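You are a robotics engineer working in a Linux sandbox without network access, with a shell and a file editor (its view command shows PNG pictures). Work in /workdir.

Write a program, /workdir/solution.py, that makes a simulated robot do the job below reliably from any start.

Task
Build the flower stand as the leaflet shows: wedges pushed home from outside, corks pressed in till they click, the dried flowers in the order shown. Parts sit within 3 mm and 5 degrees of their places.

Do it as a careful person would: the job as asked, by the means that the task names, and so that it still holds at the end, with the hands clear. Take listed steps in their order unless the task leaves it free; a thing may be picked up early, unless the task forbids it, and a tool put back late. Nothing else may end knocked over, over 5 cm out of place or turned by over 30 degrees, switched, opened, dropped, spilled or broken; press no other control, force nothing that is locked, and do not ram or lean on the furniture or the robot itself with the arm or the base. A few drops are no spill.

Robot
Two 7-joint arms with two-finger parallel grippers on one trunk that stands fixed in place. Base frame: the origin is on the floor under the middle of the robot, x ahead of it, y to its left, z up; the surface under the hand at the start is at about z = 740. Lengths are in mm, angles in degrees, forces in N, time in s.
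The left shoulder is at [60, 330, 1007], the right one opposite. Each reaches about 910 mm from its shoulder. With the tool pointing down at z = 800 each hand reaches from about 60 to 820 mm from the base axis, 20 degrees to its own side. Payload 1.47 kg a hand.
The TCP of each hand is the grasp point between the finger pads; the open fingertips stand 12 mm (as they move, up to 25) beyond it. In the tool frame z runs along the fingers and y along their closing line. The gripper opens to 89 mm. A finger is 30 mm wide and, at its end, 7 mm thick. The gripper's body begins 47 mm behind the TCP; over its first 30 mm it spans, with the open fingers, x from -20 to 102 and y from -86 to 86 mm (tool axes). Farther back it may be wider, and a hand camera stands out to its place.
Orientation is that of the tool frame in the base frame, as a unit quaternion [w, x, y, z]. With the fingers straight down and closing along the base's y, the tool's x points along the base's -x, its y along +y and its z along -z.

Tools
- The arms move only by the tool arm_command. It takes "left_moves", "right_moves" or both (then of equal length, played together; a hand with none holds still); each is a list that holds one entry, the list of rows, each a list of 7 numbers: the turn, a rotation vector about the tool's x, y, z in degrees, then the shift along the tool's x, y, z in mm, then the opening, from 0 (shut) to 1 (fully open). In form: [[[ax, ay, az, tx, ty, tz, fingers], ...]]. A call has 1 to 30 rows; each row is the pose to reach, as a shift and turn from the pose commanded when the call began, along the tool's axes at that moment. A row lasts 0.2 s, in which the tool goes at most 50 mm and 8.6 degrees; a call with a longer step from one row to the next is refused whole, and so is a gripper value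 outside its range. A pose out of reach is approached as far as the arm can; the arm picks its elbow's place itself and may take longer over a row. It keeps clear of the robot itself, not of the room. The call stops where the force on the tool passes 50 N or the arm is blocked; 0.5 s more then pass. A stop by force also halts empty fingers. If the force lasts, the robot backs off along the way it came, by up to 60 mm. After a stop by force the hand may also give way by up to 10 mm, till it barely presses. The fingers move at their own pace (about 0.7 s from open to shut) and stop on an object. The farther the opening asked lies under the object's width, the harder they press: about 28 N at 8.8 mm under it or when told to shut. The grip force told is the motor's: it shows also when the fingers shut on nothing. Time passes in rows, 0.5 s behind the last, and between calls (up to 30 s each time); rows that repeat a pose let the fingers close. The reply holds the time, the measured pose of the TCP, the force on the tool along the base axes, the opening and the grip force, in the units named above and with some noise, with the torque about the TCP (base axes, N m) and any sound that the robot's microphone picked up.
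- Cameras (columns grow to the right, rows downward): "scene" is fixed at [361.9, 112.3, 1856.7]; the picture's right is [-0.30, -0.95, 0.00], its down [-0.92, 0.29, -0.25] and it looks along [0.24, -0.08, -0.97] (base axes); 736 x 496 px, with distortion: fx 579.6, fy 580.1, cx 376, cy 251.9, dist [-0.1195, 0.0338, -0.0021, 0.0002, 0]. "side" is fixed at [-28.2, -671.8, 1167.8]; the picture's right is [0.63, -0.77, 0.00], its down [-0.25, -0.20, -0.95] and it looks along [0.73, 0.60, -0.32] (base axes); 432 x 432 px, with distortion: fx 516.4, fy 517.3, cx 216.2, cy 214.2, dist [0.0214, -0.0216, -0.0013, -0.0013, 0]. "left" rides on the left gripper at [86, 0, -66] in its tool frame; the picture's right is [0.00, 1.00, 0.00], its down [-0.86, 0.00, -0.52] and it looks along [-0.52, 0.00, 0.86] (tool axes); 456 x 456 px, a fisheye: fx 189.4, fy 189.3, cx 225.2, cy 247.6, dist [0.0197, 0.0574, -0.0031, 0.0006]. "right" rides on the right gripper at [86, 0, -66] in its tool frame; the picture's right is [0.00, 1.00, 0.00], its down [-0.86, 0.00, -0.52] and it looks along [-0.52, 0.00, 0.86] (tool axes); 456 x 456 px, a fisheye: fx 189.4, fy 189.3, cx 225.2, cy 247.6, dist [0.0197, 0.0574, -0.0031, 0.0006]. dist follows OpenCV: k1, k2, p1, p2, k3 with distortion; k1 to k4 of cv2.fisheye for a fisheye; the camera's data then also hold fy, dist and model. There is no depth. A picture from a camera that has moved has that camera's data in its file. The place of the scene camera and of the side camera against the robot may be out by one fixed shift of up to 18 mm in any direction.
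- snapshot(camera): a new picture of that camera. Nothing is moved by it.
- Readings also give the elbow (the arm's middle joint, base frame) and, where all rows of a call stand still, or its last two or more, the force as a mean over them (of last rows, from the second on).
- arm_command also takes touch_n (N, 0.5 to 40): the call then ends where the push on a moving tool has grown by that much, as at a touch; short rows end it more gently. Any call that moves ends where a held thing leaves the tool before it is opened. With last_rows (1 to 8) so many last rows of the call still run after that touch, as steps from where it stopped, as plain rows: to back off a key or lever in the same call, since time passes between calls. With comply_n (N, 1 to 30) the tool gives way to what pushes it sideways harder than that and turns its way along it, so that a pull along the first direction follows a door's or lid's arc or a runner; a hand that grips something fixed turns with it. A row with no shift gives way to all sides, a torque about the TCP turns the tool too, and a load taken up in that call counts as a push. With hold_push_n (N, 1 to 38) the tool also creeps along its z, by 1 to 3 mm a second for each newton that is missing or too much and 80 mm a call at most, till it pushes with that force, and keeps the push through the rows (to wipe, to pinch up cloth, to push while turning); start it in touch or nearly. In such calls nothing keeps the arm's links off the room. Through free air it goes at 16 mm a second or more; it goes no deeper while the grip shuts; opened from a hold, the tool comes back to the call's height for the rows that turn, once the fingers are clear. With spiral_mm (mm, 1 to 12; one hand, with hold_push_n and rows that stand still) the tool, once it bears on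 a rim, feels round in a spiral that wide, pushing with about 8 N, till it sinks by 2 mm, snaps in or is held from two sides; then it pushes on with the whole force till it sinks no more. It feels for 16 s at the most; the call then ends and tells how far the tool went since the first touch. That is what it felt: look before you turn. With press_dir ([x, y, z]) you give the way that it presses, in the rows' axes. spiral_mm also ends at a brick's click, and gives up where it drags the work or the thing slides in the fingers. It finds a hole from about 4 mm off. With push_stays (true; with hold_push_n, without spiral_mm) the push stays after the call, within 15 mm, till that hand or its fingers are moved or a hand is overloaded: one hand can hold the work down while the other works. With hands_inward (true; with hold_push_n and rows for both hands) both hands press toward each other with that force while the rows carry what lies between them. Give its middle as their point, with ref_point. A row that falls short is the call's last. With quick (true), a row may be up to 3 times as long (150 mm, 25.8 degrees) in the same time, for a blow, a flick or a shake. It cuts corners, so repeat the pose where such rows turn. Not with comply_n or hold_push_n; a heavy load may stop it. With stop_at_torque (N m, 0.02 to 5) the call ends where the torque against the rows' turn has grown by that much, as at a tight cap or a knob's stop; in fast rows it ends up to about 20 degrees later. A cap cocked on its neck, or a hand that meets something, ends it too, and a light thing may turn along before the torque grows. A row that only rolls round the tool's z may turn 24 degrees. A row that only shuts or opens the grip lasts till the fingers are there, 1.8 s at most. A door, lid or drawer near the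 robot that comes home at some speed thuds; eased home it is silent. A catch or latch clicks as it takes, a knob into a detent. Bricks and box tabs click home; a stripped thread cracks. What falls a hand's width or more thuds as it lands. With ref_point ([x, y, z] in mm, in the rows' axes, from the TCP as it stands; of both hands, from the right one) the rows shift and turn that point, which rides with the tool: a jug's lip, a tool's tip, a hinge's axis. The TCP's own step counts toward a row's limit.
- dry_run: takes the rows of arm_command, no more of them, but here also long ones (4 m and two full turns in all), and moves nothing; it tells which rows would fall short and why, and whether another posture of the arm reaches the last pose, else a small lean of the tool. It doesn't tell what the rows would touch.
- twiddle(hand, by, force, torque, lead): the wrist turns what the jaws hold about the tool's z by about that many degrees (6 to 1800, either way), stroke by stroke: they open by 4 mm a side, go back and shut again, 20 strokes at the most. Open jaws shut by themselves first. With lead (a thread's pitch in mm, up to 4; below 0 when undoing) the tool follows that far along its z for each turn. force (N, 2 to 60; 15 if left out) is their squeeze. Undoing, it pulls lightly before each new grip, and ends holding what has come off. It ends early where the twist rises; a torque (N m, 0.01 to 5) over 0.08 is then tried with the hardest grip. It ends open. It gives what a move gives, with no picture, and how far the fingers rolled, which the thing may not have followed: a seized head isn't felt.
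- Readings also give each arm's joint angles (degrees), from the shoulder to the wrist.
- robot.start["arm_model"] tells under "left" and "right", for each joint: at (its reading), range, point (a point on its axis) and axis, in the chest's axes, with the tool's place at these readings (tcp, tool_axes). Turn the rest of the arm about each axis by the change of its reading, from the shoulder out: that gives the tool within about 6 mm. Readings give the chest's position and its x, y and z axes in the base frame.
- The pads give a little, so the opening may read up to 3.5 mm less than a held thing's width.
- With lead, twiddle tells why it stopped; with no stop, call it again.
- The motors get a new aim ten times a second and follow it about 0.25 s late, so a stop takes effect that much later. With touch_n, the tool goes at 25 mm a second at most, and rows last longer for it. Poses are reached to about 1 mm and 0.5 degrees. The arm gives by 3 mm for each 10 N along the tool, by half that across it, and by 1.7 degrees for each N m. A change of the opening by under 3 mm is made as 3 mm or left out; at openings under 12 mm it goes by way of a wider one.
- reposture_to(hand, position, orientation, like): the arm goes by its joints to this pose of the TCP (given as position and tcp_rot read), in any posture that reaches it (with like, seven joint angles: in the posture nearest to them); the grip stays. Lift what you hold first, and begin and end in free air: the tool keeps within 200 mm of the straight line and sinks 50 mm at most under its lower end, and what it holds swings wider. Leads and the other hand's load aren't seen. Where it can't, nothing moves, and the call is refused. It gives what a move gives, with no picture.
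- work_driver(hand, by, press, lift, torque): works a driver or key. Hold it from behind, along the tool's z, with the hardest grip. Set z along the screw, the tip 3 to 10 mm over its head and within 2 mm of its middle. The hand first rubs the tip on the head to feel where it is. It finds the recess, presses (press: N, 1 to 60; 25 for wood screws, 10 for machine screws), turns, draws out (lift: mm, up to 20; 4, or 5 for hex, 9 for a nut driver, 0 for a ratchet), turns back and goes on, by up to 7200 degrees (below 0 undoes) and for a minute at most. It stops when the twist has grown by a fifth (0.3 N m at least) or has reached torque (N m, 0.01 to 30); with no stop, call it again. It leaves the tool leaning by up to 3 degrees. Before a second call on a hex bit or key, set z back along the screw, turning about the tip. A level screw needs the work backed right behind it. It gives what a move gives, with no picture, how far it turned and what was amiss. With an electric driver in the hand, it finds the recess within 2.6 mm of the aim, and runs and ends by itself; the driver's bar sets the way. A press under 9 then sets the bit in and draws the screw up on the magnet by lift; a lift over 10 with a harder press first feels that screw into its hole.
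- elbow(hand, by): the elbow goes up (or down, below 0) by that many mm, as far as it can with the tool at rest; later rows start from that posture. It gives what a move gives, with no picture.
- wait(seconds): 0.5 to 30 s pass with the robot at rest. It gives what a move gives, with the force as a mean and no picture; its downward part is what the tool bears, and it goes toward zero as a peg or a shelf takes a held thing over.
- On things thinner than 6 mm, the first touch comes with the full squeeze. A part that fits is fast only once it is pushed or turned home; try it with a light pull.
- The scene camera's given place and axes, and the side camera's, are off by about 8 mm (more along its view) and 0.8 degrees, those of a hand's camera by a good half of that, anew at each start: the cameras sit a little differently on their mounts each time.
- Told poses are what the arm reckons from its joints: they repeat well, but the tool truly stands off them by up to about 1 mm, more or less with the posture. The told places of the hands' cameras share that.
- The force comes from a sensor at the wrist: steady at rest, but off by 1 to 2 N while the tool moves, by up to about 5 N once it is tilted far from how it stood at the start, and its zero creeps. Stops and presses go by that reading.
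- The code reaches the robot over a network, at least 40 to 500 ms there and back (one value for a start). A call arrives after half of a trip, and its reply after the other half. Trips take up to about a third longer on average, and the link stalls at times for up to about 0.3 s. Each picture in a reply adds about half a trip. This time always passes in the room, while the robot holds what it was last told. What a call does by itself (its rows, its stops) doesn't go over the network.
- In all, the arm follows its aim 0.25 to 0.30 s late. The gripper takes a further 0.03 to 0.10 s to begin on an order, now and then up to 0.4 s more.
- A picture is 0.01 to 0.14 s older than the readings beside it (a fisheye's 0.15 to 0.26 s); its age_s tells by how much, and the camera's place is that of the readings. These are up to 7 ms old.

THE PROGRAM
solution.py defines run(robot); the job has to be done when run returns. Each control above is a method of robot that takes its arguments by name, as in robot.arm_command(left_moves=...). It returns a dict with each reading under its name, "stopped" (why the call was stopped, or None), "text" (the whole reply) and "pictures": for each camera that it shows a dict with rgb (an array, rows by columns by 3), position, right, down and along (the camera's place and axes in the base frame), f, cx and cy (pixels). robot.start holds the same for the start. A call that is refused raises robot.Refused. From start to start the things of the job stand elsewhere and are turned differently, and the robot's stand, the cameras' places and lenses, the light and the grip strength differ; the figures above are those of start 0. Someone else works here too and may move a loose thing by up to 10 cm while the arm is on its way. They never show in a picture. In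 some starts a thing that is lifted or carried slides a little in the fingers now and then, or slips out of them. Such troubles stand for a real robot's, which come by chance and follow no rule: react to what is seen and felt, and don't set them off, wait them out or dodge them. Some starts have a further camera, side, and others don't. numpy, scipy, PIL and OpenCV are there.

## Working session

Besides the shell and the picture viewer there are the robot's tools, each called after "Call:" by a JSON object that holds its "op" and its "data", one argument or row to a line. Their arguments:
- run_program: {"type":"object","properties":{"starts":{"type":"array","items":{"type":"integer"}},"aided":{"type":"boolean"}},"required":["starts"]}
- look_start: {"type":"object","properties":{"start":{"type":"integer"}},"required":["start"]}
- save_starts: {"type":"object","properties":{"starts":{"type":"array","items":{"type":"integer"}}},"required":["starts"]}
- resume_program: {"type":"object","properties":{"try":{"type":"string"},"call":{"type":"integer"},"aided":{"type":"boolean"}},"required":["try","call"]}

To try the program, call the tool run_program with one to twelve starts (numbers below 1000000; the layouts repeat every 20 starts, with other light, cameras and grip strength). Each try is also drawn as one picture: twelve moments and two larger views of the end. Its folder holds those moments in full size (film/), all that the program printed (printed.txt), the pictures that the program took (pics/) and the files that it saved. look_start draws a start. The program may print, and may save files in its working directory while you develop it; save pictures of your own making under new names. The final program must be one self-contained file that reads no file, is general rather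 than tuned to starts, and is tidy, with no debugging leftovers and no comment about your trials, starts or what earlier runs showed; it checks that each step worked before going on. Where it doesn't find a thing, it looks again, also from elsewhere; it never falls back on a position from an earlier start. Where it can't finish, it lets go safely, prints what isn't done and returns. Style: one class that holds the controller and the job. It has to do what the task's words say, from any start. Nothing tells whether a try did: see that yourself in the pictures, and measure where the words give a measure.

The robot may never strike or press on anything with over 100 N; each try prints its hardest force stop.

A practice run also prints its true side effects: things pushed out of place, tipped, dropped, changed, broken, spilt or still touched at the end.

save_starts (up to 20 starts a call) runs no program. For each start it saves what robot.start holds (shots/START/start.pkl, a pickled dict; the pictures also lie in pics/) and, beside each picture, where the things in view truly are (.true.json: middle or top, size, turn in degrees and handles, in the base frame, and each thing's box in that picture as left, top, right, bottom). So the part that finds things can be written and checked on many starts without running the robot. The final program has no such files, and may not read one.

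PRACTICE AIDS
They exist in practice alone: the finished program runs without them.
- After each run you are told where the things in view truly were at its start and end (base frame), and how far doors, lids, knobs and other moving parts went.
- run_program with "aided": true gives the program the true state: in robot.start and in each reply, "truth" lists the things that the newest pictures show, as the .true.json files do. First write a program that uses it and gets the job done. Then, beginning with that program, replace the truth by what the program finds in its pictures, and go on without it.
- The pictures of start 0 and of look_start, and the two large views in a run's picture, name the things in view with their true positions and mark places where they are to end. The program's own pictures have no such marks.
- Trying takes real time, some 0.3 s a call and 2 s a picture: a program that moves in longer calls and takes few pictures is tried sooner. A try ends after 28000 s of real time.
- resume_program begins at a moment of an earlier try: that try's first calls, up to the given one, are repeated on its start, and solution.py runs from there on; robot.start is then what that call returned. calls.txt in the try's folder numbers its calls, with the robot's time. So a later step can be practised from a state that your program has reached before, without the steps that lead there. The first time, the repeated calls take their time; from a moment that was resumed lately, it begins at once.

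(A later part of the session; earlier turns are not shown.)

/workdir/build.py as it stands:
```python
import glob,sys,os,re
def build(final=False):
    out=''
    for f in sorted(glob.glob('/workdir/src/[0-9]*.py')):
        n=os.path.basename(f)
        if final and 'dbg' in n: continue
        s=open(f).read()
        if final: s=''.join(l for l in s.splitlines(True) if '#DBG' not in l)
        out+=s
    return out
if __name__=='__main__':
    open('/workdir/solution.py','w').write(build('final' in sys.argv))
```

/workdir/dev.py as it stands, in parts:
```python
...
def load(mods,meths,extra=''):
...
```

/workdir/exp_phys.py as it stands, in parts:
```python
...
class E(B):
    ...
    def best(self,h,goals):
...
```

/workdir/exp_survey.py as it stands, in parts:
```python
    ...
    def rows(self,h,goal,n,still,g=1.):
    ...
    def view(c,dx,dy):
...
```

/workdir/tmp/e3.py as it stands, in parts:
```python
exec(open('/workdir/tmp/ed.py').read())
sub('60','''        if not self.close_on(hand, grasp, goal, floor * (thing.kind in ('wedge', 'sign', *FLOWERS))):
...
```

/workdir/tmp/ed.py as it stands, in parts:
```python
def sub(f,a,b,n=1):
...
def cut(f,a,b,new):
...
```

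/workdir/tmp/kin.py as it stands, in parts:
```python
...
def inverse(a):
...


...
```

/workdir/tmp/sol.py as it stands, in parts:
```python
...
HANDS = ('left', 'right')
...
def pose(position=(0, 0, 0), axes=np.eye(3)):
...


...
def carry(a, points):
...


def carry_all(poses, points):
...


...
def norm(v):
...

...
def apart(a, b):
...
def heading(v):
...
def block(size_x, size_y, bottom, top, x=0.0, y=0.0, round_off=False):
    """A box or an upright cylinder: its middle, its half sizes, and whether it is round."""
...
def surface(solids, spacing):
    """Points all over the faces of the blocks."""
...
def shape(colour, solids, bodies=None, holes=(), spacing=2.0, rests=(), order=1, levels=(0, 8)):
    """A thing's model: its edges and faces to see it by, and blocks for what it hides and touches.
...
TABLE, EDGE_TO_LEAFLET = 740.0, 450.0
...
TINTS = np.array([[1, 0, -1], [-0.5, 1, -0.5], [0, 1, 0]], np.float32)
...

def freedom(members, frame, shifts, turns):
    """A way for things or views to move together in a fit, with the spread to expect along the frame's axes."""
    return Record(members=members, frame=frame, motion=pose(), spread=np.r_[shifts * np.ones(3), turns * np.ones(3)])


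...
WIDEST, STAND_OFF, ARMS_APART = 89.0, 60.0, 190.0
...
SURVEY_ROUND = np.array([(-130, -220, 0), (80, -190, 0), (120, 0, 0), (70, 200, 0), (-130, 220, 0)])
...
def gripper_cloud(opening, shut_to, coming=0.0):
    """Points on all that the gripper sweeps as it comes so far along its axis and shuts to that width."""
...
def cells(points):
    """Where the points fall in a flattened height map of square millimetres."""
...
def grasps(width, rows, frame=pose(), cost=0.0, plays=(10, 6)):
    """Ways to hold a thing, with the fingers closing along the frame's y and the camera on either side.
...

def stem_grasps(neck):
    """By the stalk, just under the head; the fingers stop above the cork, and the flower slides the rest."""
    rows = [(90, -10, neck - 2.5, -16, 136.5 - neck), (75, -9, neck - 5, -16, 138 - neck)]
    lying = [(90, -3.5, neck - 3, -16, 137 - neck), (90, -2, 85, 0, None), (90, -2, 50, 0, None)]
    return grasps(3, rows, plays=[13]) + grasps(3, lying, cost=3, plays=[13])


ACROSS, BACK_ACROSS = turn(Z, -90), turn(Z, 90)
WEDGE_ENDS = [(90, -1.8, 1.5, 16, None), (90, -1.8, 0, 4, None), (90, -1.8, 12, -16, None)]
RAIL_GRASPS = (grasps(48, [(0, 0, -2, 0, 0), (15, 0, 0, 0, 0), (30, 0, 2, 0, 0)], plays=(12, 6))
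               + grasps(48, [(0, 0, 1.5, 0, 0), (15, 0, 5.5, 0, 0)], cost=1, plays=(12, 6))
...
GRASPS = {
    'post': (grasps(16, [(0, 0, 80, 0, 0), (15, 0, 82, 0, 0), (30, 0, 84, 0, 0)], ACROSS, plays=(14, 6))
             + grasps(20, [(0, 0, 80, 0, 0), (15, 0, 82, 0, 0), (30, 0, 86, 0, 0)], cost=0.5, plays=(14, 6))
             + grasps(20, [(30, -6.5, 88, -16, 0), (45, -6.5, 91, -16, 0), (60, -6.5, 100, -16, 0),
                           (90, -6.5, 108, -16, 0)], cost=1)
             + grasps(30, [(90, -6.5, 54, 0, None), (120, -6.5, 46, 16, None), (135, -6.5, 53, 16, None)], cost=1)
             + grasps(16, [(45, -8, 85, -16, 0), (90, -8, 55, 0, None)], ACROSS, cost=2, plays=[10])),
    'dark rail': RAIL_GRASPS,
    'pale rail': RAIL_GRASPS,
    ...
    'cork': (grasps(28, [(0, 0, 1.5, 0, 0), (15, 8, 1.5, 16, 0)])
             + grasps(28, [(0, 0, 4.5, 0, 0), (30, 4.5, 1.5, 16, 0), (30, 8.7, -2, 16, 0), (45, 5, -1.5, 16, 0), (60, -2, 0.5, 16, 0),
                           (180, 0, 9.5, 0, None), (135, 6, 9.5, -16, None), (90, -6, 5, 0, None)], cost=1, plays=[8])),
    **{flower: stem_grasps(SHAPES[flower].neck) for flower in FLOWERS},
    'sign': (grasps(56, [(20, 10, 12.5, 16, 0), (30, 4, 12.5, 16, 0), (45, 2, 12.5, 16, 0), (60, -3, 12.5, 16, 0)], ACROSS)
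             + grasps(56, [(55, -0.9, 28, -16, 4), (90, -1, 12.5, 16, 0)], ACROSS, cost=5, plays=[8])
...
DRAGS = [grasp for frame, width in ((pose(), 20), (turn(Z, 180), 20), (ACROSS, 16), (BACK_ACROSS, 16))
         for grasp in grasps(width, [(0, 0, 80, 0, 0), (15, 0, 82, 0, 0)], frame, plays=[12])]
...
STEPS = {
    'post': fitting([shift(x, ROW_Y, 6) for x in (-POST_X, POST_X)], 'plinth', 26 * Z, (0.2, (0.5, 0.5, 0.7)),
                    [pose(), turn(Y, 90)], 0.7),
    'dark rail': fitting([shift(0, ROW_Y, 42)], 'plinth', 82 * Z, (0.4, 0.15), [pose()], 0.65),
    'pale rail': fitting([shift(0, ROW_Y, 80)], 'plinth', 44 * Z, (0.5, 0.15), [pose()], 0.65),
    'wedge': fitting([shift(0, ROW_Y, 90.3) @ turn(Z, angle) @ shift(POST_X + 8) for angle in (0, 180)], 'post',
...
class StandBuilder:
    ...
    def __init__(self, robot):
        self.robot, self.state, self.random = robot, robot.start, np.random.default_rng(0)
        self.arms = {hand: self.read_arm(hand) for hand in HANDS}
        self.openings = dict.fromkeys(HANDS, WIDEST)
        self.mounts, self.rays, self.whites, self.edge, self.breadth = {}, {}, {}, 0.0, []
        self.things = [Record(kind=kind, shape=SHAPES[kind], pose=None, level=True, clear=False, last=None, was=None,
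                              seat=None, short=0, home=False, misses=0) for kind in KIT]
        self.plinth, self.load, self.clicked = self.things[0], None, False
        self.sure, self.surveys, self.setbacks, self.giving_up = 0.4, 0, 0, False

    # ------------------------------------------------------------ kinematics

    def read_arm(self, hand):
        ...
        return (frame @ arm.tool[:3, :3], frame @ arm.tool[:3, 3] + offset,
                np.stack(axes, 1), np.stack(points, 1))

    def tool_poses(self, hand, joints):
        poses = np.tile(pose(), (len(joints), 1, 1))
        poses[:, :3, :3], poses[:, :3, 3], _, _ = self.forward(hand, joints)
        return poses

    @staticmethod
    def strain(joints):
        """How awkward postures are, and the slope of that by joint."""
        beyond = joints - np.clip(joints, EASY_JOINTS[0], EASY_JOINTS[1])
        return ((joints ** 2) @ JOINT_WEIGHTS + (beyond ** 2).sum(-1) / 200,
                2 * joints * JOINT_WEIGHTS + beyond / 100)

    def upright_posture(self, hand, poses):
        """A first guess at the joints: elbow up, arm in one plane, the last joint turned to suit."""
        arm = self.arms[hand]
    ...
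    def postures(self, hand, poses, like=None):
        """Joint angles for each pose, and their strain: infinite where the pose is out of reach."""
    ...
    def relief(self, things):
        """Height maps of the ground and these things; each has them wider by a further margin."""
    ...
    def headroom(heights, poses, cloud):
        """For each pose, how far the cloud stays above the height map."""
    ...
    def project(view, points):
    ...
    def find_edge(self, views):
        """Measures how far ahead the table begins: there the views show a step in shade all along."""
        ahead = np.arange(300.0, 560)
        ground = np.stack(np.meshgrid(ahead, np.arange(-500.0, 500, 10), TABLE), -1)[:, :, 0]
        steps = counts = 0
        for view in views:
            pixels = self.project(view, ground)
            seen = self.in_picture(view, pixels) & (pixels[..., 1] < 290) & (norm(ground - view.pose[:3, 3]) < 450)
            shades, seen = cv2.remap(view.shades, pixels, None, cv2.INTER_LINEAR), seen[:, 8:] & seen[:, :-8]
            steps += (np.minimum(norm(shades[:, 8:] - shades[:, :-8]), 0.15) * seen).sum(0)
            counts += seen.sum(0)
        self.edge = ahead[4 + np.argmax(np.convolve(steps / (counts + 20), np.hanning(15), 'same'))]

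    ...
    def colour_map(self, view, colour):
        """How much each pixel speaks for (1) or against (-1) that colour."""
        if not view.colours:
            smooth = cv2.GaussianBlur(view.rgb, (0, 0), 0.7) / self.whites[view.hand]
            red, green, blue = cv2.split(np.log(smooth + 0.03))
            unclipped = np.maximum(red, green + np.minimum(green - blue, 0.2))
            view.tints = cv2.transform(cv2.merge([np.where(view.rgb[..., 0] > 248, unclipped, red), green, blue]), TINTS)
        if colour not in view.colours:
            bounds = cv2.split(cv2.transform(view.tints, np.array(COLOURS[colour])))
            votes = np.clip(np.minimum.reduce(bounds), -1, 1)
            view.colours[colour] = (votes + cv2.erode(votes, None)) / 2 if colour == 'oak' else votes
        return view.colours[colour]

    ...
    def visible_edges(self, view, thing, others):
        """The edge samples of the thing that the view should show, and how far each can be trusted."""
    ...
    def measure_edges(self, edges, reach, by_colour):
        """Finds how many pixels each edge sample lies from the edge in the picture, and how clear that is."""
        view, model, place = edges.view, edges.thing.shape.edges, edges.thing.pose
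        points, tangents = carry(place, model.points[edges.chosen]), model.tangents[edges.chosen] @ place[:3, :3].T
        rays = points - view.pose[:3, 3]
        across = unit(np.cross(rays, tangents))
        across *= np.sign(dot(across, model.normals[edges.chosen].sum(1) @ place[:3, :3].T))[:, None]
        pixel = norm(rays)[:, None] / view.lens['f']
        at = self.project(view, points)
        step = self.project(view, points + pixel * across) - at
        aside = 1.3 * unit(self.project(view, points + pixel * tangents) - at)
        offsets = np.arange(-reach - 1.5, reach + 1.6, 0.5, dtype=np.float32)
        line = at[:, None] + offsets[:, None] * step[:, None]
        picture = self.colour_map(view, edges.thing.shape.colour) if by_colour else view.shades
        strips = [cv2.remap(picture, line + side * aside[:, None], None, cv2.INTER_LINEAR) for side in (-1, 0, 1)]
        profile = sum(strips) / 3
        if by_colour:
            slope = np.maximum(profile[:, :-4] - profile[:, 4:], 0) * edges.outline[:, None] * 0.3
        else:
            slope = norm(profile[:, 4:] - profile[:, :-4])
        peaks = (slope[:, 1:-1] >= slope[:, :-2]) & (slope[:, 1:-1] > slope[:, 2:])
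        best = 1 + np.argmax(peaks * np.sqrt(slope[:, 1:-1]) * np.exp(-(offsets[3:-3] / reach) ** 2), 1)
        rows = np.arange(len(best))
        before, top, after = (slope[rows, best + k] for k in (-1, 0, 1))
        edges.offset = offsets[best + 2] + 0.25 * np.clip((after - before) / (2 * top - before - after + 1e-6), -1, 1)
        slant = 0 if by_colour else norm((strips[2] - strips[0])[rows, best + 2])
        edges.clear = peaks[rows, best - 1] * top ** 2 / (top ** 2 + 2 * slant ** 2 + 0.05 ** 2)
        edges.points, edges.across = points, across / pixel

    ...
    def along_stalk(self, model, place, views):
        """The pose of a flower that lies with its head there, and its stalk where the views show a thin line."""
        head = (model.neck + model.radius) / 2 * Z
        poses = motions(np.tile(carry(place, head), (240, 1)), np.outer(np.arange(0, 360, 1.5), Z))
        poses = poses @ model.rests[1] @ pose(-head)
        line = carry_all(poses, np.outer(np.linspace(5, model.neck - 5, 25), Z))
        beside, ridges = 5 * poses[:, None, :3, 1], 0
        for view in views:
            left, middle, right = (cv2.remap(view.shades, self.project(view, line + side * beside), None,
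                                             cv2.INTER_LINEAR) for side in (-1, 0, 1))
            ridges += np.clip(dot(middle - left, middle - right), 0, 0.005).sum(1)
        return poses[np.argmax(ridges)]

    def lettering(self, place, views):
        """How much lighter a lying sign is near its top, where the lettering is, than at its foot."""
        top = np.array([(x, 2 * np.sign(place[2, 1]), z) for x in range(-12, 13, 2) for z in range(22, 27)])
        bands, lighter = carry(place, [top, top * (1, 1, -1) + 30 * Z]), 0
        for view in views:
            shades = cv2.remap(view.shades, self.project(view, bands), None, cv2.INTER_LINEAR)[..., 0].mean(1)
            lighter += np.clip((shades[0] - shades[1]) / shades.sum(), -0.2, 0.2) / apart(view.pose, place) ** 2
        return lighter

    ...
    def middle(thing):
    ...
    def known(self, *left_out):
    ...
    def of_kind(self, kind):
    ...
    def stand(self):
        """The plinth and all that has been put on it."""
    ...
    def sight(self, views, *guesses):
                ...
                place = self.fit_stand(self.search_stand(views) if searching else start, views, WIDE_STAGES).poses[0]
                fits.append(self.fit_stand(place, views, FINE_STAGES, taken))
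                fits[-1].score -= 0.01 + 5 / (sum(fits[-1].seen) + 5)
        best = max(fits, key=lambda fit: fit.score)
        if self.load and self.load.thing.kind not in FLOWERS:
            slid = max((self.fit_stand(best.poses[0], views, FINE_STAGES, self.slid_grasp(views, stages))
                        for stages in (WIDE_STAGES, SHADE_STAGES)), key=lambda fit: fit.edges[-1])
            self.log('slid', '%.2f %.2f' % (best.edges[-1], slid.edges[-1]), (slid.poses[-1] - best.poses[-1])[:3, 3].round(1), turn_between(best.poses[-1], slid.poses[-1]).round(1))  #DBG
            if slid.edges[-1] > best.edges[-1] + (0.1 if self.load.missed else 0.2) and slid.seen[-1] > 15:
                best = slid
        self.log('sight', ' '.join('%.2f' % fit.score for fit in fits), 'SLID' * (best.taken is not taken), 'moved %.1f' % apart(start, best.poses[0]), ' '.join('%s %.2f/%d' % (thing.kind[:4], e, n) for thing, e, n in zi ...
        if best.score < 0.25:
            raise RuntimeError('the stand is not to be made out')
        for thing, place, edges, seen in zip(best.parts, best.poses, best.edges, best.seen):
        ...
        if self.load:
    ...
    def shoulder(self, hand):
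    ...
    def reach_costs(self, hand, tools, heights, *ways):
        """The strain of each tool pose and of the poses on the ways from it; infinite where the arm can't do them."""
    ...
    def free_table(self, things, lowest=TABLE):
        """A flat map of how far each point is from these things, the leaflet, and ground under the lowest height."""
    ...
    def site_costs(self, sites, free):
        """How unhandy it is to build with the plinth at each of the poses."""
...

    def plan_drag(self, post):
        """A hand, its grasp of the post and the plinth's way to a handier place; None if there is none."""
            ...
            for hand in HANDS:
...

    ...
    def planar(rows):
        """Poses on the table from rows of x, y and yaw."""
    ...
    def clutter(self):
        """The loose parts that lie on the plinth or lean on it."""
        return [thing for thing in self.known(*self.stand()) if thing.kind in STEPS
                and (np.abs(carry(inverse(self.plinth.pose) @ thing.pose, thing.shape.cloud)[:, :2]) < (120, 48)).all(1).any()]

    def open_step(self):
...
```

```bash
cd /workdir; cp -r src src_bak6; cat tmp/pg.py; cat > tmp/t1.py <<'E'
import build
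exec(build.build())
for kind in ('post','sign'):
  for k,g in enumerate(GRASPS[kind]):
    c=carry(g.pose,(86,0,-66))
    print(kind,k,g.width,g.opening,g.short,g.cost,'lean %.0f'%np.degrees(np.arccos(-g.pose[2,2])),c.round(), round(norm(c[:2])))
E
./py tmp/t1.py; ./py tmp/pg.py post; ./py tmp/pg.py sign
```

```text
import re,glob,sys,collections
kind=sys.argv[1]; out=collections.defaultdict(list)
for f in sorted(glob.glob('runs/00[89]_start*/log.txt')+glob.glob('runs/010_start*/log.txt')):
    L=open(f).read().split('\n')
    for i,l in enumerate(L):
        m=re.search(r'PLAN %s (\w+) seat (\d) cost \S+ grasp (\d+)'%kind,l)
        if not m: continue
        j=i+1
        while j<len(L) and 'PLAN' not in L[j] and ' check ' not in L[j]: j+=1
        B=L[i+1:j]; n=sum('lowered' in x for x in B)
        S=[re.search(r'%s (\S+)/(\d+)$'%kind[:4],x) for x in B if re.search(r' sight \d',x)]; S=[x for x in S if x]
        if n and S: out[int(m[3])].append('%d(%s%s)'%(n,S[0][2],'S'*sum('SLID' in x for x in B)))
sys.path.insert(0,'/workdir')
from replay import *
for g in sorted(out):
    if g<len(GRASPS[kind]):
        G=GRASPS[kind][g]; cam=carry(G.pose,(86,0,-66))
        print(g,'w',G.width,'lean %.0f'%np.degrees(np.arccos(-G.pose[2,2])),'cam off %.0f z %.0f'%(norm(cam[:2]),cam[2]),*out[g])
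post 0 16 30 0 0.0 lean 0 [ -0.  86. 171.] 86
post 1 16 22 0 1.5 lean 0 [ -0.  86. 171.] 86
post 2 16 30 0 0.0 lean 0 [  0. -86. 171.] 86
post 3 16 22 0 1.5 lean 0 [  0. -86. 171.] 86
post 4 16 30 0 0.0 lean 15 [ -0.  60. 192.] 60
post 5 16 22 0 1.5 lean 15 [ -0.  60. 192.] 60
post 6 16 30 0 0.0 lean 15 [   0. -107.  148.] 107
post 7 16 22 0 1.5 lean 15 [   0. -107.  148.] 107
post 8 16 30 0 0.0 lean 30 [ -0.  29. 206.] 29
post 9 16 22 0 1.5 lean 30 [ -0.  29. 206.] 29
post 10 16 30 0 0.0 lean 30 [   0. -120.  120.] 120
post 11 16 22 0 1.5 lean 30 [   0. -120.  120.] 120
post 12 20 34 0 0.5 lean 0 [-86.   0. 171.] 86
post 13 20 26 0 2.0 lean 0 [-86.   0. 171.] 86
post 14 20 34 0 0.5 lean 0 [ 86.   0. 171.] 86
post 15 20 26 0 2.0 lean 0 [ 86.   0. 171.] 86
post 16 20 34 0 0.5 lean 15 [-60.   0. 192.] 60
post 17 20 26 0 2.0 lean 15 [-60.   0. 192.] 60
post 18 20 34 0 0.5 lean 15 [107.   0. 148.] 107
post 19 20 26 0 2.0 lean 15 [107.   0. 148.] 107
post 20 20 34 0 0.5 lean 30 [-29.   0. 208.] 29
post 21 20 26 0 2.0 lean 30 [-29.   0. 208.] 29
post 22 20 34 0 0.5 lean 30 [120.   0. 122.] 120
post 23 20 26 0 2.0 lean 30 [120.   0. 122.] 120
post 24 20 30 0 1.0 lean 30 [-22.   0. 202.] 22
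post 25 20 26 0 2.5 lean 30 [-22.   0. 202.] 22
post 26 20 30 0 1.0 lean 30 [127.   0. 116.] 127
post 27 20 26 0 2.5 lean 30 [127.   0. 116.] 127
post 28 20 30 0 1.0 lean 45 [  8.   0. 205.] 8
post 29 20 26 0 2.5 lean 45 [  8.   0. 205.] 8
post 30 20 30 0 1.0 lean 45 [130.   0.  83.] 130
post 31 20 26 0 2.5 lean 45 [130.   0.  83.] 130
post 32 20 30 0 1.0 lean 60 [ 37.   0. 206.] 37
post 33 20 26 0 2.5 lean 60 [ 37.   0. 206.] 37
post 34 20 30 0 1.0 lean 60 [123.   0.  57.] 123
post 35 20 26 0 2.5 lean 60 [123.   0.  57.] 123
post 36 20 30 0 1.0 lean 90 [ 84.   0. 178.] 84
post 37 20 26 0 2.5 lean 90 [ 84.   0. 178.] 84
post 38 20 30 0 1.0 lean 90 [84.  0.  6.] 84
post 39 20 26 0 2.5 lean 90 [84.  0.  6.] 84
post 40 30 40 None 1.0 lean 90 [ 84.   0. 140.] 84
post 41 30 36 None 2.5 lean 90 [ 84.   0. 140.] 84
post 42 30 40 None 1.0 lean 90 [ 84.   0. -32.] 84
post 43 30 36 None 2.5 lean 90 [ 84.   0. -32.] 84
post 44 30 40 None 1.0 lean 120 [123.   0.  89.] 123
post 45 30 36 None 2.5 lean 120 [123.   0.  89.] 123
post 46 30 40 None 1.0 lean 120 [ 37.   0. -60.] 37
post 47 30 36 None 2.5 lean 120 [ 37.   0. -60.] 37
post 48 30 40 None 1.0 lean 135 [130.   0.  61.] 130
post 49 30 36 None 2.5 lean 135 [130.   0.  61.] 130
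post 50 30 40 None 1.0 lean 135 [  8.   0. -61.] 8
post 51 30 36 None 2.5 lean 135 [  8.   0. -61.] 8
post 52 16 26 0 2.0 lean 45 [  0.  -7. 199.] 7
post 53 16 26 0 2.0 lean 45 [   0. -128.   77.] 128
post 54 16 26 None 2.0 lean 90 [  0. -83. 141.] 83
post 55 16 26 None 2.0 lean 90 [  0. -83. -31.] 83
sign 0 56 66 0 0.0 lean 20 [ -0.  56. 130.] 56
sign 1 56 62 0 1.5 lean 20 [ -0.  56. 130.] 56
sign 2 56 66 0 0.0 lean 20 [   0. -106.   71.] 106
sign 3 56 62 0 1.5 lean 20 [   0. -106.   71.] 106
sign 4 56 66 0 0.0 lean 30 [ -0.  41. 139.] 41
sign 5 56 62 0 1.5 lean 30 [ -0.  41. 139.] 41
sign 6 56 66 0 0.0 lean 30 [   0. -108.   53.] 108
sign 7 56 62 0 1.5 lean 30 [   0. -108.   53.] 108
sign 8 56 66 0 0.0 lean 45 [ -0.   8. 147.] 8
sign 9 56 62 0 1.5 lean 45 [ -0.   8. 147.] 8
sign 10 56 66 0 0.0 lean 45 [   0. -113.   25.] 113
sign 11 56 62 0 1.5 lean 45 [   0. -113.   25.] 113
sign 12 56 66 0 0.0 lean 60 [  0. -22. 145.] 22
sign 13 56 62 0 1.5 lean 60 [  0. -22. 145.] 22
sign 14 56 66 0 0.0 lean 60 [   0. -108.   -4.] 108
sign 15 56 62 0 1.5 lean 60 [   0. -108.   -4.] 108
sign 16 56 64 4 5.0 lean 55 [  0. -31. 136.] 31
sign 17 56 64 4 5.0 lean 55 [   0. -129.   -5.] 129
sign 18 56 64 0 5.0 lean 90 [  0. -87. 115.] 87
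sign 19 56 64 0 5.0 lean 90 [  0. -87. -57.] 87
sign 20 56 64 None 0.0 lean 0 [ -0.  86. 100.] 86
sign 21 56 64 None 0.0 lean 0 [  0. -86. 100.] 86
sign 22 56 64 None 0.0 lean 90 [  0. -87. 104.] 87
sign 23 56 64 None 0.0 lean 90 [  0. -87. -68.] 87
0 w 16 lean 0 cam off 86 z 171 1(87) 1(92) 1(87) 2(87) 3(87) 1(94) 2(92) 1(87) 1(93) 2(87) 1(89) 2(87) 2(87) 2(92) 1(92) 1(87) 1(92) 2(92) 2(92) 2(92) 1(92)
2 w 16 lean 0 cam off 86 z 171 2(89) 1(73) 1(89) 1(92) 1(94) 2(88) 2(88) 1(89) 1(89) 1(94) 1(87) 1(89) 2(92) 2(92) 1(87) 1(94) 1(87) 1(87)
4 w 16 lean 15 cam off 60 z 192 2(48)
6 w 16 lean 15 cam off 107 z 148 1(89) 2(94) 1(89) 1(91) 1(94) 1(92) 2(92) 1(92) 2(92)
8 w 16 lean 30 cam off 29 z 206 8(28SSSSS)
12 w 20 lean 0 cam off 86 z 171 1(93) 2(95) 2(93)
14 w 20 lean 0 cam off 86 z 171 2(94S)
16 w 20 lean 15 cam off 60 z 192 2(68) 1(42) 2(63) 1(72) 1(60)
26 w 20 lean 30 cam off 127 z 116 5(82SS) 1(79) 3(78S)
30 w 20 lean 45 cam off 130 z 83 1(73) 1(76) 3(76S) 2(77)
34 w 20 lean 60 cam off 123 z 57 2(76S)
36 w 20 lean 90 cam off 84 z 178 3(24)
53 w 16 lean 45 cam off 128 z 77 1(71)
2 w 56 lean 20 cam off 106 z 71 3(48) 1(46) 2(46S) 2(48SS) 4(46S) 2(48) 2(45SS)
3 w 56 lean 20 cam off 106 z 71 4(46S) 1(47)
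6 w 56 lean 30 cam off 108 z 53 2(51) 2(52)
12 w 56 lean 60 cam off 22 z 145 6(42) 1(42)
```

```bash
cd /workdir; cat tmp/ed.py; cat > tmp/e.py <<'E'
exec(open('/workdir/tmp/ed.py').read())
sub('17',"""def stem_grasps(neck):""","""def seen_from_below(options, cost):
    \"\"\"The grasps, made dearer as far as they put the camera over the thing, from where it sees little of it.\"\"\"
    return [Record(**{**vars(grasp), 'cost': grasp.cost + cost * max(0, grasp.pose[2, 0]) * (grasp.short is not None)})
            for grasp in options]


def stem_grasps(neck):""")
cut('17',"    'post': (grasps(16","    'dark rail': RAIL","""    'post': seen_from_below(POST_GRASPS, 18),
""")
sub('17',"""RAIL_GRASPS = (""","""POST_GRASPS = (grasps(16, [(0, 0, 80, 0, 0), (15, 0, 82, 0, 0), (30, 0, 84, 0, 0)], ACROSS, plays=(14, 6))
               + grasps(20, [(0, 0, 80, 0, 0), (15, 0, 82, 0, 0), (30, 0, 86, 0, 0)], cost=0.5, plays=(14, 6))
               + grasps(20, [(30, -6.5, 88, -16, 0), (45, -6.5, 91, -16, 0), (60, -6.5, 100, -16, 0),
                             (90, -6.5, 108, -16, 0)], cost=1)
               + grasps(30, [(90, -6.5, 54, 0, None), (120, -6.5, 46, 16, None), (135, -6.5, 53, 16, None)], cost=1)
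               + grasps(16, [(45, -8, 85, -16, 0), (90, -8, 55, 0, None)], ACROSS, cost=2, plays=[10]))
SIGN_GRASPS = (grasps(56, [(tilt, x, 12.5, 16, 0) for tilt, x in ((20, 10), (30, 4), (45, 2), (60, -3))], ACROSS)
               + grasps(56, [(55, -0.9, 28, -16, 4), (90, -1, 12.5, 16, 0)], ACROSS, cost=5, plays=[8])
               + grasps(56, [(0, 0, 12.5, 0, None), (90, -1, 1.5, 16, None)], ACROSS, plays=[8]))
RAIL_GRASPS = (""")
cut('17',"    'sign': (grasps(56","}\nPINCHES","""    'sign': seen_from_below(SIGN_GRASPS, 4),
""")
sub('17',"""             + grasps(28, [(0, 0, 4.5, 0, 0), (30, 4.5, 1.5, 16, 0), (30, 8.7, -2, 16, 0), (45, 5, -1.5, 16, 0), (60, -2, 0.5, 16, 0),
                           (180, 0, 9.5, 0, None), (135, 6, 9.5, -16, None), (90, -6, 5, 0, None)], cost=1, plays=[8])),""",
"""             + grasps(28, [(0, 0, 4.5, 0, 0), (30, 4.5, 1.5, 16, 0), (30, 8.7, -2, 16, 0), (45, 5, -1.5, 16, 0),
                           (60, -2, 0.5, 16, 0), (180, 0, 9.5, 0, None), (135, 6, 9.5, -16, None),
                           (90, -6, 5, 0, None)], cost=1, plays=[8])),""")
sub('52',"""            if slid.edges[-1] > best.edges[-1] + (0.1 if self.load.missed else 0.2) and slid.seen[-1] > 15:
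""","""            plain = slid.seen[-1] > (50 if self.load.thing.kind == 'post' else 15)
            if plain and slid.edges[-1] > best.edges[-1] + (0.1 if self.load.missed else 0.2):
""")
sub('45',"/ shades.sum(), -0.2, 0.2) / apart(view.pose, place) ** 2","/ (shades.sum() + 1e-6), -0.2, 0.2) / apart(view.pose, place) ** 2")
E
python3 tmp/e.py; python3 - <<'E'
import sys; sys.path.insert(0,'/workdir')
import build
for i,l in enumerate(build.build(True).split('\n')):
    if len(l)>120: print(i+1,len(l),l)
E
cat tmp/o1.txt tmp/o2.txt | grep -v '^ *$'; python3 -m pyflakes --version; python3 -m pylint --version
```

```text
def sub(f,a,b,n=1):
    f=f if '.' in f else __import__('glob').glob('/workdir/src/%s_*.py'%f)[0]
    s=open(f).read(); assert s.count(a)>=1,(f,a); open(f,'w').write(s.replace(a,b) if n==0 else s.replace(a,b,n))
def cut(f,a,b,new):
    f=f if '.' in f else __import__('glob').glob('/workdir/src/%s_*.py'%f)[0]
    s=open(f).read(); i=s.index(a); j=s.index(b,i) if b else len(s); open(f,'w').write(s[:i]+new+s[j:])
663 121         ahead = np.select([x < 175, x < self.edge - 3, x < leaflet + 35], [TABLE, 0, TABLE], TABLE + 1.7 * (x - leaflet))
717 121             chain = np.stack([points[:, 3], points[:, 5], tcp - 200 * frame[..., 2], tcp, tcp + frame @ (95, 0, -60)], 1)
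895 121             view.tints = cv2.transform(cv2.merge([np.where(view.rgb[..., 0] > 248, unclipped, red), green, blue]), TINTS)
961 121                 samples = [self.visible_edges(view, thing, [other for other in (*things, *others) if other is not thing])
1017 121             gain += areas @ cv2.remap(self.colour_map(view, thing.shape.colour), pixels[None], None, cv2.INTER_LINEAR)[0]
1167 121             lighter += np.clip((shades[0] - shades[1]) / (shades.sum() + 1e-6), -0.2, 0.2) / apart(view.pose, place) ** 2
1226 121             if len(found) < count and all(norm(self.middle(thing) - self.middle(other)) > model.span for other in found):
1350 126             for offset in SURVEY_ROUND * (1, side, 1) + (self.surveys > 1) * self.random.uniform(-50, 50, (5, 3)) * (1, 1, 0):
1378 126         near = [thing for thing in lost if thing is sought or thing.last is not None and norm((thing.last - place)[:2]) < 140]
1422 122         return [seat for seat in range(len(STEPS[kind].seats)) if all(thing.seat != seat for thing in self.of_kind(kind))]
1699 121             costs = rows[:, 2] / 25 + 6 * hidden + self.reach_costs(hand, tools, heights) + self.random.random(len(rows))
1720 129         reaches = np.c_[norm((row - self.shoulder(parts))[..., :2]) - 640, norm((row[:, 1] - self.shoulder(rails))[:, :2]) - 650]
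1738 147         middles = (begin + ends[chosen]) / 2 + self.random.normal(size=(len(chosen), 3)) * (70, 70, 40) * (np.arange(len(chosen)) % 4)[:, None] / 2
1739 122         ways = (1 - shares) ** 2 * begin + 2 * shares * (1 - shares) * middles[:, None] + shares ** 2 * ends[chosen, None]
1741 130         room = np.array([free[cells(carry_all(way, outline))].min(1) for way in ways.astype(np.float32)]).reshape(-1, len(shares))
1752 126                             and self.headroom(heights, poses, gripper_cloud(grasp.opening, grasp.width, STAND_OFF)).min() > 5]
1965 122         """Presses a cork in, ever harder, till it clicks. The arm bends outward under the push, and aims against that."""
2016 127                 and (np.abs(carry(inverse(self.plinth.pose) @ thing.pose, thing.shape.cloud)[:, :2]) < (120, 48)).all(1).any()]
The flower stand is built.
== 0: sim 923s cpu 67 real 86 calls 396 missing [] parks 1
The flower stand is built.
== 2: sim 752s cpu 41 real 55 calls 347 missing [] parks 0
    95 fell short left [ 602. -130.  911.] [ 38.  65.  11.  28. -10.  87.  58.]
The flower stand is built.
== 1: sim 981s cpu 55 real 75 calls 432 missing [] parks 2
python3.13: No module named pyflakes
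python3.13: No module named pylint
```

```bash
cd /workdir; cat > tmp/e.py <<'E'
exec(open('/workdir/tmp/ed.py').read())
sub('32',"""        ahead = np.select([x < 175, x < self.edge - 3, x < leaflet + 35], [TABLE, 0, TABLE], TABLE + 1.7 * (x - leaflet))
""","""        slope = TABLE + 1.7 * (x - leaflet)
        ahead = np.select([x < 175, x < self.edge - 3, x < leaflet + 35], [TABLE, 0, TABLE], slope)
""")
sub('32',"""            chain = np.stack([points[:, 3], points[:, 5], tcp - 200 * frame[..., 2], tcp, tcp + frame @ (95, 0, -60)], 1)
""","""            camera = tcp + frame @ (95, 0, -60)
            chain = np.stack([points[:, 3], points[:, 5], tcp - 200 * frame[..., 2], tcp, camera], 1)
""")
sub('40',"""            unclipped = np.maximum(red, green + np.minimum(green - blue, 0.2))
            view.tints = cv2.transform(cv2.merge([np.where(view.rgb[..., 0] > 248, unclipped, red), green, blue]), TINTS)
""","""            red = np.where(view.rgb[..., 0] > 248, np.maximum(red, green + np.minimum(green - blue, 0.2)), red)
            view.tints = cv2.transform(cv2.merge([red, green, blue]), TINTS)
""")
sub('40',"""                samples = [self.visible_edges(view, thing, [other for other in (*things, *others) if other is not thing])
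                           for view in views for thing in things]
""","""                samples = [self.visible_edges(view, thing, [each for each in (*things, *others) if each is not thing])
                           for view in views for thing in things]
""")
sub('40',"""            gain += areas @ cv2.remap(self.colour_map(view, thing.shape.colour), pixels[None], None, cv2.INTER_LINEAR)[0]
""","""            gain += areas @ sample(self.colour_map(view, thing.shape.colour), pixels[None])[0]
""")
sub('40',"""shades, seen = cv2.remap(view.shades, pixels, None, cv2.INTER_LINEAR), seen""","""shades, seen = sample(view.shades, pixels), seen""")
sub('40',"""[cv2.remap(picture, line + side * aside[:, None], None, cv2.INTER_LINEAR) for side""","""[sample(picture, line + side * aside[:, None]) for side""")
sub('45',"""            left, middle, right = (cv2.remap(view.shades, self.project(view, line + side * beside), None,
                                             cv2.INTER_LINEAR) for side in (-1, 0, 1))
""","""            left, middle, right = (sample(view.shades, self.project(view, line + side * beside)) for side in (-1, 0, 1))
""")
sub('45',"""            shades = cv2.remap(view.shades, self.project(view, bands), None, cv2.INTER_LINEAR)[..., 0].mean(1)
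            lighter += np.clip((shades[0] - shades[1]) / (shades.sum() + 1e-6), -0.2, 0.2) / apart(view.pose, place) ** 2
""","""            upper, lower = sample(view.shades, self.project(view, bands))[..., 0].mean(1)
            lighter += np.clip((upper - lower) / (upper + lower + 1e-6), -0.2, 0.2) / apart(view.pose, place) ** 2
""")
sub('14',"""def freedom(members""","""def sample(picture, pixels):
    return cv2.remap(picture, pixels, None, cv2.INTER_LINEAR)


def freedom(members""")
sub('45',"""            if len(found) < count and all(norm(self.middle(thing) - self.middle(other)) > model.span for other in found):
""","""            if len(found) < count and all(norm(self.middle(thing) - self.middle(each)) > model.span for each in found):
""")
sub('52',"""            for offset in SURVEY_ROUND * (1, side, 1) + (self.surveys > 1) * self.random.uniform(-50, 50, (5, 3)) * (1, 1, 0):
""","""            scatter = (self.surveys > 1) * self.random.uniform(-50, 50, SURVEY_ROUND.shape) * (1, 1, 0)
            for offset in SURVEY_ROUND * (1, side, 1) + scatter:
""")
sub('52',"""        near = [thing for thing in lost if thing is sought or thing.last is not None and norm((thing.last - place)[:2]) < 140]
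""","""        near = [thing for thing in lost
                if thing is sought or thing.last is not None and norm((thing.last - place)[:2]) < 140]
""")
sub('52',"""        return [seat for seat in range(len(STEPS[kind].seats)) if all(thing.seat != seat for thing in self.of_kind(kind))]
""","""        taken = [thing.seat for thing in self.of_kind(kind)]
        return [seat for seat in range(len(STEPS[kind].seats)) if seat not in taken]
""")
sub('55',"""            costs = rows[:, 2] / 25 + 6 * hidden + self.reach_costs(hand, tools, heights) + self.random.random(len(rows))
            joints = self.postures(hand, tools)[0]
            costs[~clear] = np.inf
""","""            costs = rows[:, 2] / 25 + 6 * hidden + self.reach_costs(hand, tools, heights)
            costs = np.where(clear, costs + self.random.random(len(rows)), np.inf)
            joints = self.postures(hand, tools)[0]
""")
sub('55',"""        reaches = np.c_[norm((row - self.shoulder(parts))[..., :2]) - 640, norm((row[:, 1] - self.shoulder(rails))[:, :2]) - 650]
""","""        reaches = np.c_[norm((row - self.shoulder(parts))[..., :2]) - 640,
                        norm((row[:, 1] - self.shoulder(rails))[:, :2]) - 650]
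""")
sub('55',"""        return ((np.maximum(reaches, 0) / 30) ** 2).sum(1) + 8 * (1 - facing) \\
            + (np.maximum(0, 130 - tall[cells(row)].min(1)) / 30) ** 2 \\
            + np.maximum(0, 30 - free[cells(carry_all(sites, self.plinth.shape.corners))].min(1)) / 12
""","""        return (((np.maximum(reaches, 0) / 30) ** 2).sum(1) + 8 * (1 - facing)
                + (np.maximum(0, 130 - tall[cells(row)].min(1)) / 30) ** 2
                + np.maximum(0, 30 - free[cells(carry_all(sites, self.plinth.shape.corners))].min(1)) / 12)
""")
cut('55',"    def plan_drag(self, post):","    @staticmethod\n    def planar",'''    def drag_ways(self):
        """Clear ways on which the plinth can slide to a handier place, the best first."""
        shares, start = np.linspace(0, 1, 19)[:, None], self.plinth.pose
        free, outline = self.free_table(self.known(*self.stand())), surface([block(244, 100, 0, 0)], 12)
        outline = outline[(np.abs(outline[:, :2]) > (121, 49)).any(1)].astype(np.float32)
        begin = np.array([*start[:2, 3], heading(start[:, 0])])
        ends = self.random.uniform((self.edge + 60, -220, begin[2] - 215), (720, 220, begin[2] + 215), (20000, 3))
        costs = self.site_costs(self.planar(ends), free) + np.abs(ends - begin) @ (0.002, 0.002, 0.003)
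        fits = free[cells(carry_all(self.planar(ends), outline))].min(1) > 10
        useful = np.flatnonzero(fits & (costs < self.site_costs(start[None], free)[0] - 1))
        ends = np.repeat(ends[useful[np.argsort(costs[useful])][:1500]], 4, 0)
        bends = self.random.normal(size=ends.shape) * (35, 35, 20) * (np.arange(len(ends)) % 4)[:, None]
        ways = (1 - shares) * begin + shares * ends[:, None] + 2 * shares * (1 - shares) * bends[:, None]
        ways = self.planar(ways.reshape(-1, 3)).reshape(-1, len(shares), 4, 4)
        room = np.reshape([free[cells(carry_all(way, outline))].min(1) for way in ways.astype(np.float32)],
                          (-1, len(shares)))
        return ways[(room >= np.minimum(8, room[:, :1] - 0.5 + 40 * shares.T)).all(1)]

    def plan_drag(self, post):
        """A hand, its grasp of the post and the plinth's way to a handier place; None if there is none."""
        ways, heights = self.drag_ways(), self.relief(self.known(*self.stand()))[-1]
        grips = STEPS['post'].seats[post.seat] @ np.array([grasp.pose for grasp in DRAGS])
        clouds = [gripper_cloud(grasp.opening, grasp.width, STAND_OFF) for grasp in DRAGS]
        for way in ways[np.unique(np.geomspace(1, len(ways), 25).astype(int)) - 1] if len(ways) else []:
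            tools, choices = way[::3] @ grips[:, None], []
            for hand in HANDS:
                joints, strain = self.postures(hand, tools.reshape(-1, 4, 4))
                leaps = np.abs(np.diff(joints.reshape(len(DRAGS), -1, 7), axis=1)).max((1, 2))
                strain = np.where(leaps < 80, strain.reshape(len(DRAGS), -1).max(1), np.inf)
                choices += [(cost, hand, grasp) for cost, grasp, poses, cloud in zip(strain, DRAGS, tools, clouds)
                            if cost < 10 and self.headroom(heights, poses, cloud).min() > 5]
            if choices:
                return *min(choices, key=lambda choice: choice[0])[1:], way
        return None

''')
sub('60','''        """Presses a cork in, ever harder, till it clicks. The arm bends outward under the push, and aims against that."""
''','''        """Presses a cork in, ever harder, till it clicks, and aims against the way in which the push bends the arm."""
''')
sub('60',"""        return [thing for thing in self.known(*self.stand()) if thing.kind in STEPS
                and (np.abs(carry(inverse(self.plinth.pose) @ thing.pose, thing.shape.cloud)[:, :2]) < (120, 48)).all(1).any()]
""","""        to_plinth = inverse(self.plinth.pose)
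        return [thing for thing in self.known(*self.stand()) if thing.kind in STEPS
                and (np.abs(carry(to_plinth @ thing.pose, thing.shape.cloud)[:, :2]) < (120, 48)).all(1).any()]
""")
sub('25',"\n        self.sure, self.surveys, self.setbacks, self.giving_up = 0.4, 0, 0, False\n","\n        self.sure, self.surveys, self.setbacks, self.giving_up = 0.4, 0, 0, False\n\n")
E
python3 tmp/e.py; cat > tmp/lint.py <<'E'
import sys,ast,re,collections; sys.path.insert(0,'/workdir')
import build
s=build.build(True); L=s.split('\n')
for i,l in enumerate(L):
    if len(l)>120: print('long',i+1,len(l),l)
    if l!=l.rstrip(): print('trail',i+1)
for m in re.finditer(r'\n\n\n+(    [^\n]*)',s): print('blank',m[1])
for m in re.finditer(r'[^\n]\n(    (def |@|# ---)[^\n]*)',s):
    if not s[:m.start()+1].endswith('@staticmethod'): print('noblank',m[1])
t=ast.parse(s); words=collections.Counter(re.findall(r'[A-Za-z_]\w*',s))
print('once:',[w for n in ast.walk(t) for w in ([n.name] if isinstance(n,ast.FunctionDef) else [n.id] if isinstance(n,ast.Name) and isinstance(n.ctx,ast.Store) else [n.attr] if isinstance(n,ast.Attribute) and isinstance(n.ctx,ast.Store) else []) if words[w]==1])
for f in ast.walk(t):
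    if isinstance(f,ast.FunctionDef):
        st={n.id for n in ast.walk(f) if isinstance(n,ast.Name) and isinstance(n.ctx,ast.Store)}|{a.arg for a in f.args.args}
        ld={n.id for n in ast.walk(f) if isinstance(n,ast.Name) and isinstance(n.ctx,ast.Load)}
        u=st-ld-{'_'}
        if u: print('unused',f.name,u)
        top={n.name for n in t.body if isinstance(n,ast.FunctionDef)}
        if st&top: print('shadow',f.name,st&top)
print(len(L),'lines')
E
python3 tmp/lint.py; cat tmp/o1.txt tmp/o2.txt | grep -v '^ *$'
```

```text
long 1227 121             if len(found) < count and all(norm(self.middle(thing) - self.middle(other)) > model.span for other in found):
long 1351 126             for offset in SURVEY_ROUND * (1, side, 1) + (self.surveys > 1) * self.random.uniform(-50, 50, (5, 3)) * (1, 1, 0):
long 1379 126         near = [thing for thing in lost if thing is sought or thing.last is not None and norm((thing.last - place)[:2]) < 140]
long 1423 122         return [seat for seat in range(len(STEPS[kind].seats)) if all(thing.seat != seat for thing in self.of_kind(kind))]
long 1700 121             costs = rows[:, 2] / 25 + 6 * hidden + self.reach_costs(hand, tools, heights) + self.random.random(len(rows))
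long 1721 129         reaches = np.c_[norm((row - self.shoulder(parts))[..., :2]) - 640, norm((row[:, 1] - self.shoulder(rails))[:, :2]) - 650]
long 1739 147         middles = (begin + ends[chosen]) / 2 + self.random.normal(size=(len(chosen), 3)) * (70, 70, 40) * (np.arange(len(chosen)) % 4)[:, None] / 2
long 1740 122         ways = (1 - shares) ** 2 * begin + 2 * shares * (1 - shares) * middles[:, None] + shares ** 2 * ends[chosen, None]
long 1742 130         room = np.array([free[cells(carry_all(way, outline))].min(1) for way in ways.astype(np.float32)]).reshape(-1, len(shares))
long 1753 126                             and self.headroom(heights, poses, gripper_cloud(grasp.opening, grasp.width, STAND_OFF)).min() > 5]
long 1966 122         """Presses a cork in, ever harder, till it clicks. The arm bends outward under the push, and aims against that."""
long 2017 127                 and (np.abs(carry(inverse(self.plinth.pose) @ thing.pose, thing.shape.cloud)[:, :2]) < (120, 48)).all(1).any()]
blank     # ------------------------------------------------------------ moving
once: ['run', '__init__']
shadow fit {'freedom'}
shadow edge_slopes {'freedom'}
shadow lower_in {'above'}
2091 lines
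The flower stand is built.
== 0: sim 923s cpu 67 real 86 calls 396 missing [] parks 1
The flower stand is built.
== 2: sim 752s cpu 41 real 55 calls 347 missing [] parks 0
    95 fell short left [ 602. -130.  911.] [ 38.  65.  11.  28. -10.  87.  58.]
The flower stand is built.
== 1: sim 981s cpu 55 real 75 calls 432 missing [] parks 2
The flower stand is built.
== 3: sim 941s cpu 51 real 68 calls 406 missing [] parks 1
    332 HIT gripper/table [ 444. -249.  765.]Traceback (most recent call last):
  File "/workdir/tmp/e.py", line 34, in <module>
    sub('14',"""def freedom(members""","""def sample(picture, pixels):
    ~~~^^^^^^^^^^^^^^^^^^^^^^^^^^^^^^^^^^^^^^^^^^^^^^^^^^^^^^^^^^^^^^^
        return cv2.remap(picture, pixels, None, cv2.INTER_LINEAR)
        ^^^^^^^^^^^^^^^^^^^^^^^^^^^^^^^^^^^^^^^^^^^^^^^^^^^^^^^^^
    
    
    
    
    def freedom(members""")
    ^^^^^^^^^^^^^^^^^^^^^^^
  File "<string>", line 3, in sub
AssertionError: ('/workdir/src/14_tint.py', 'def freedom(members')
```

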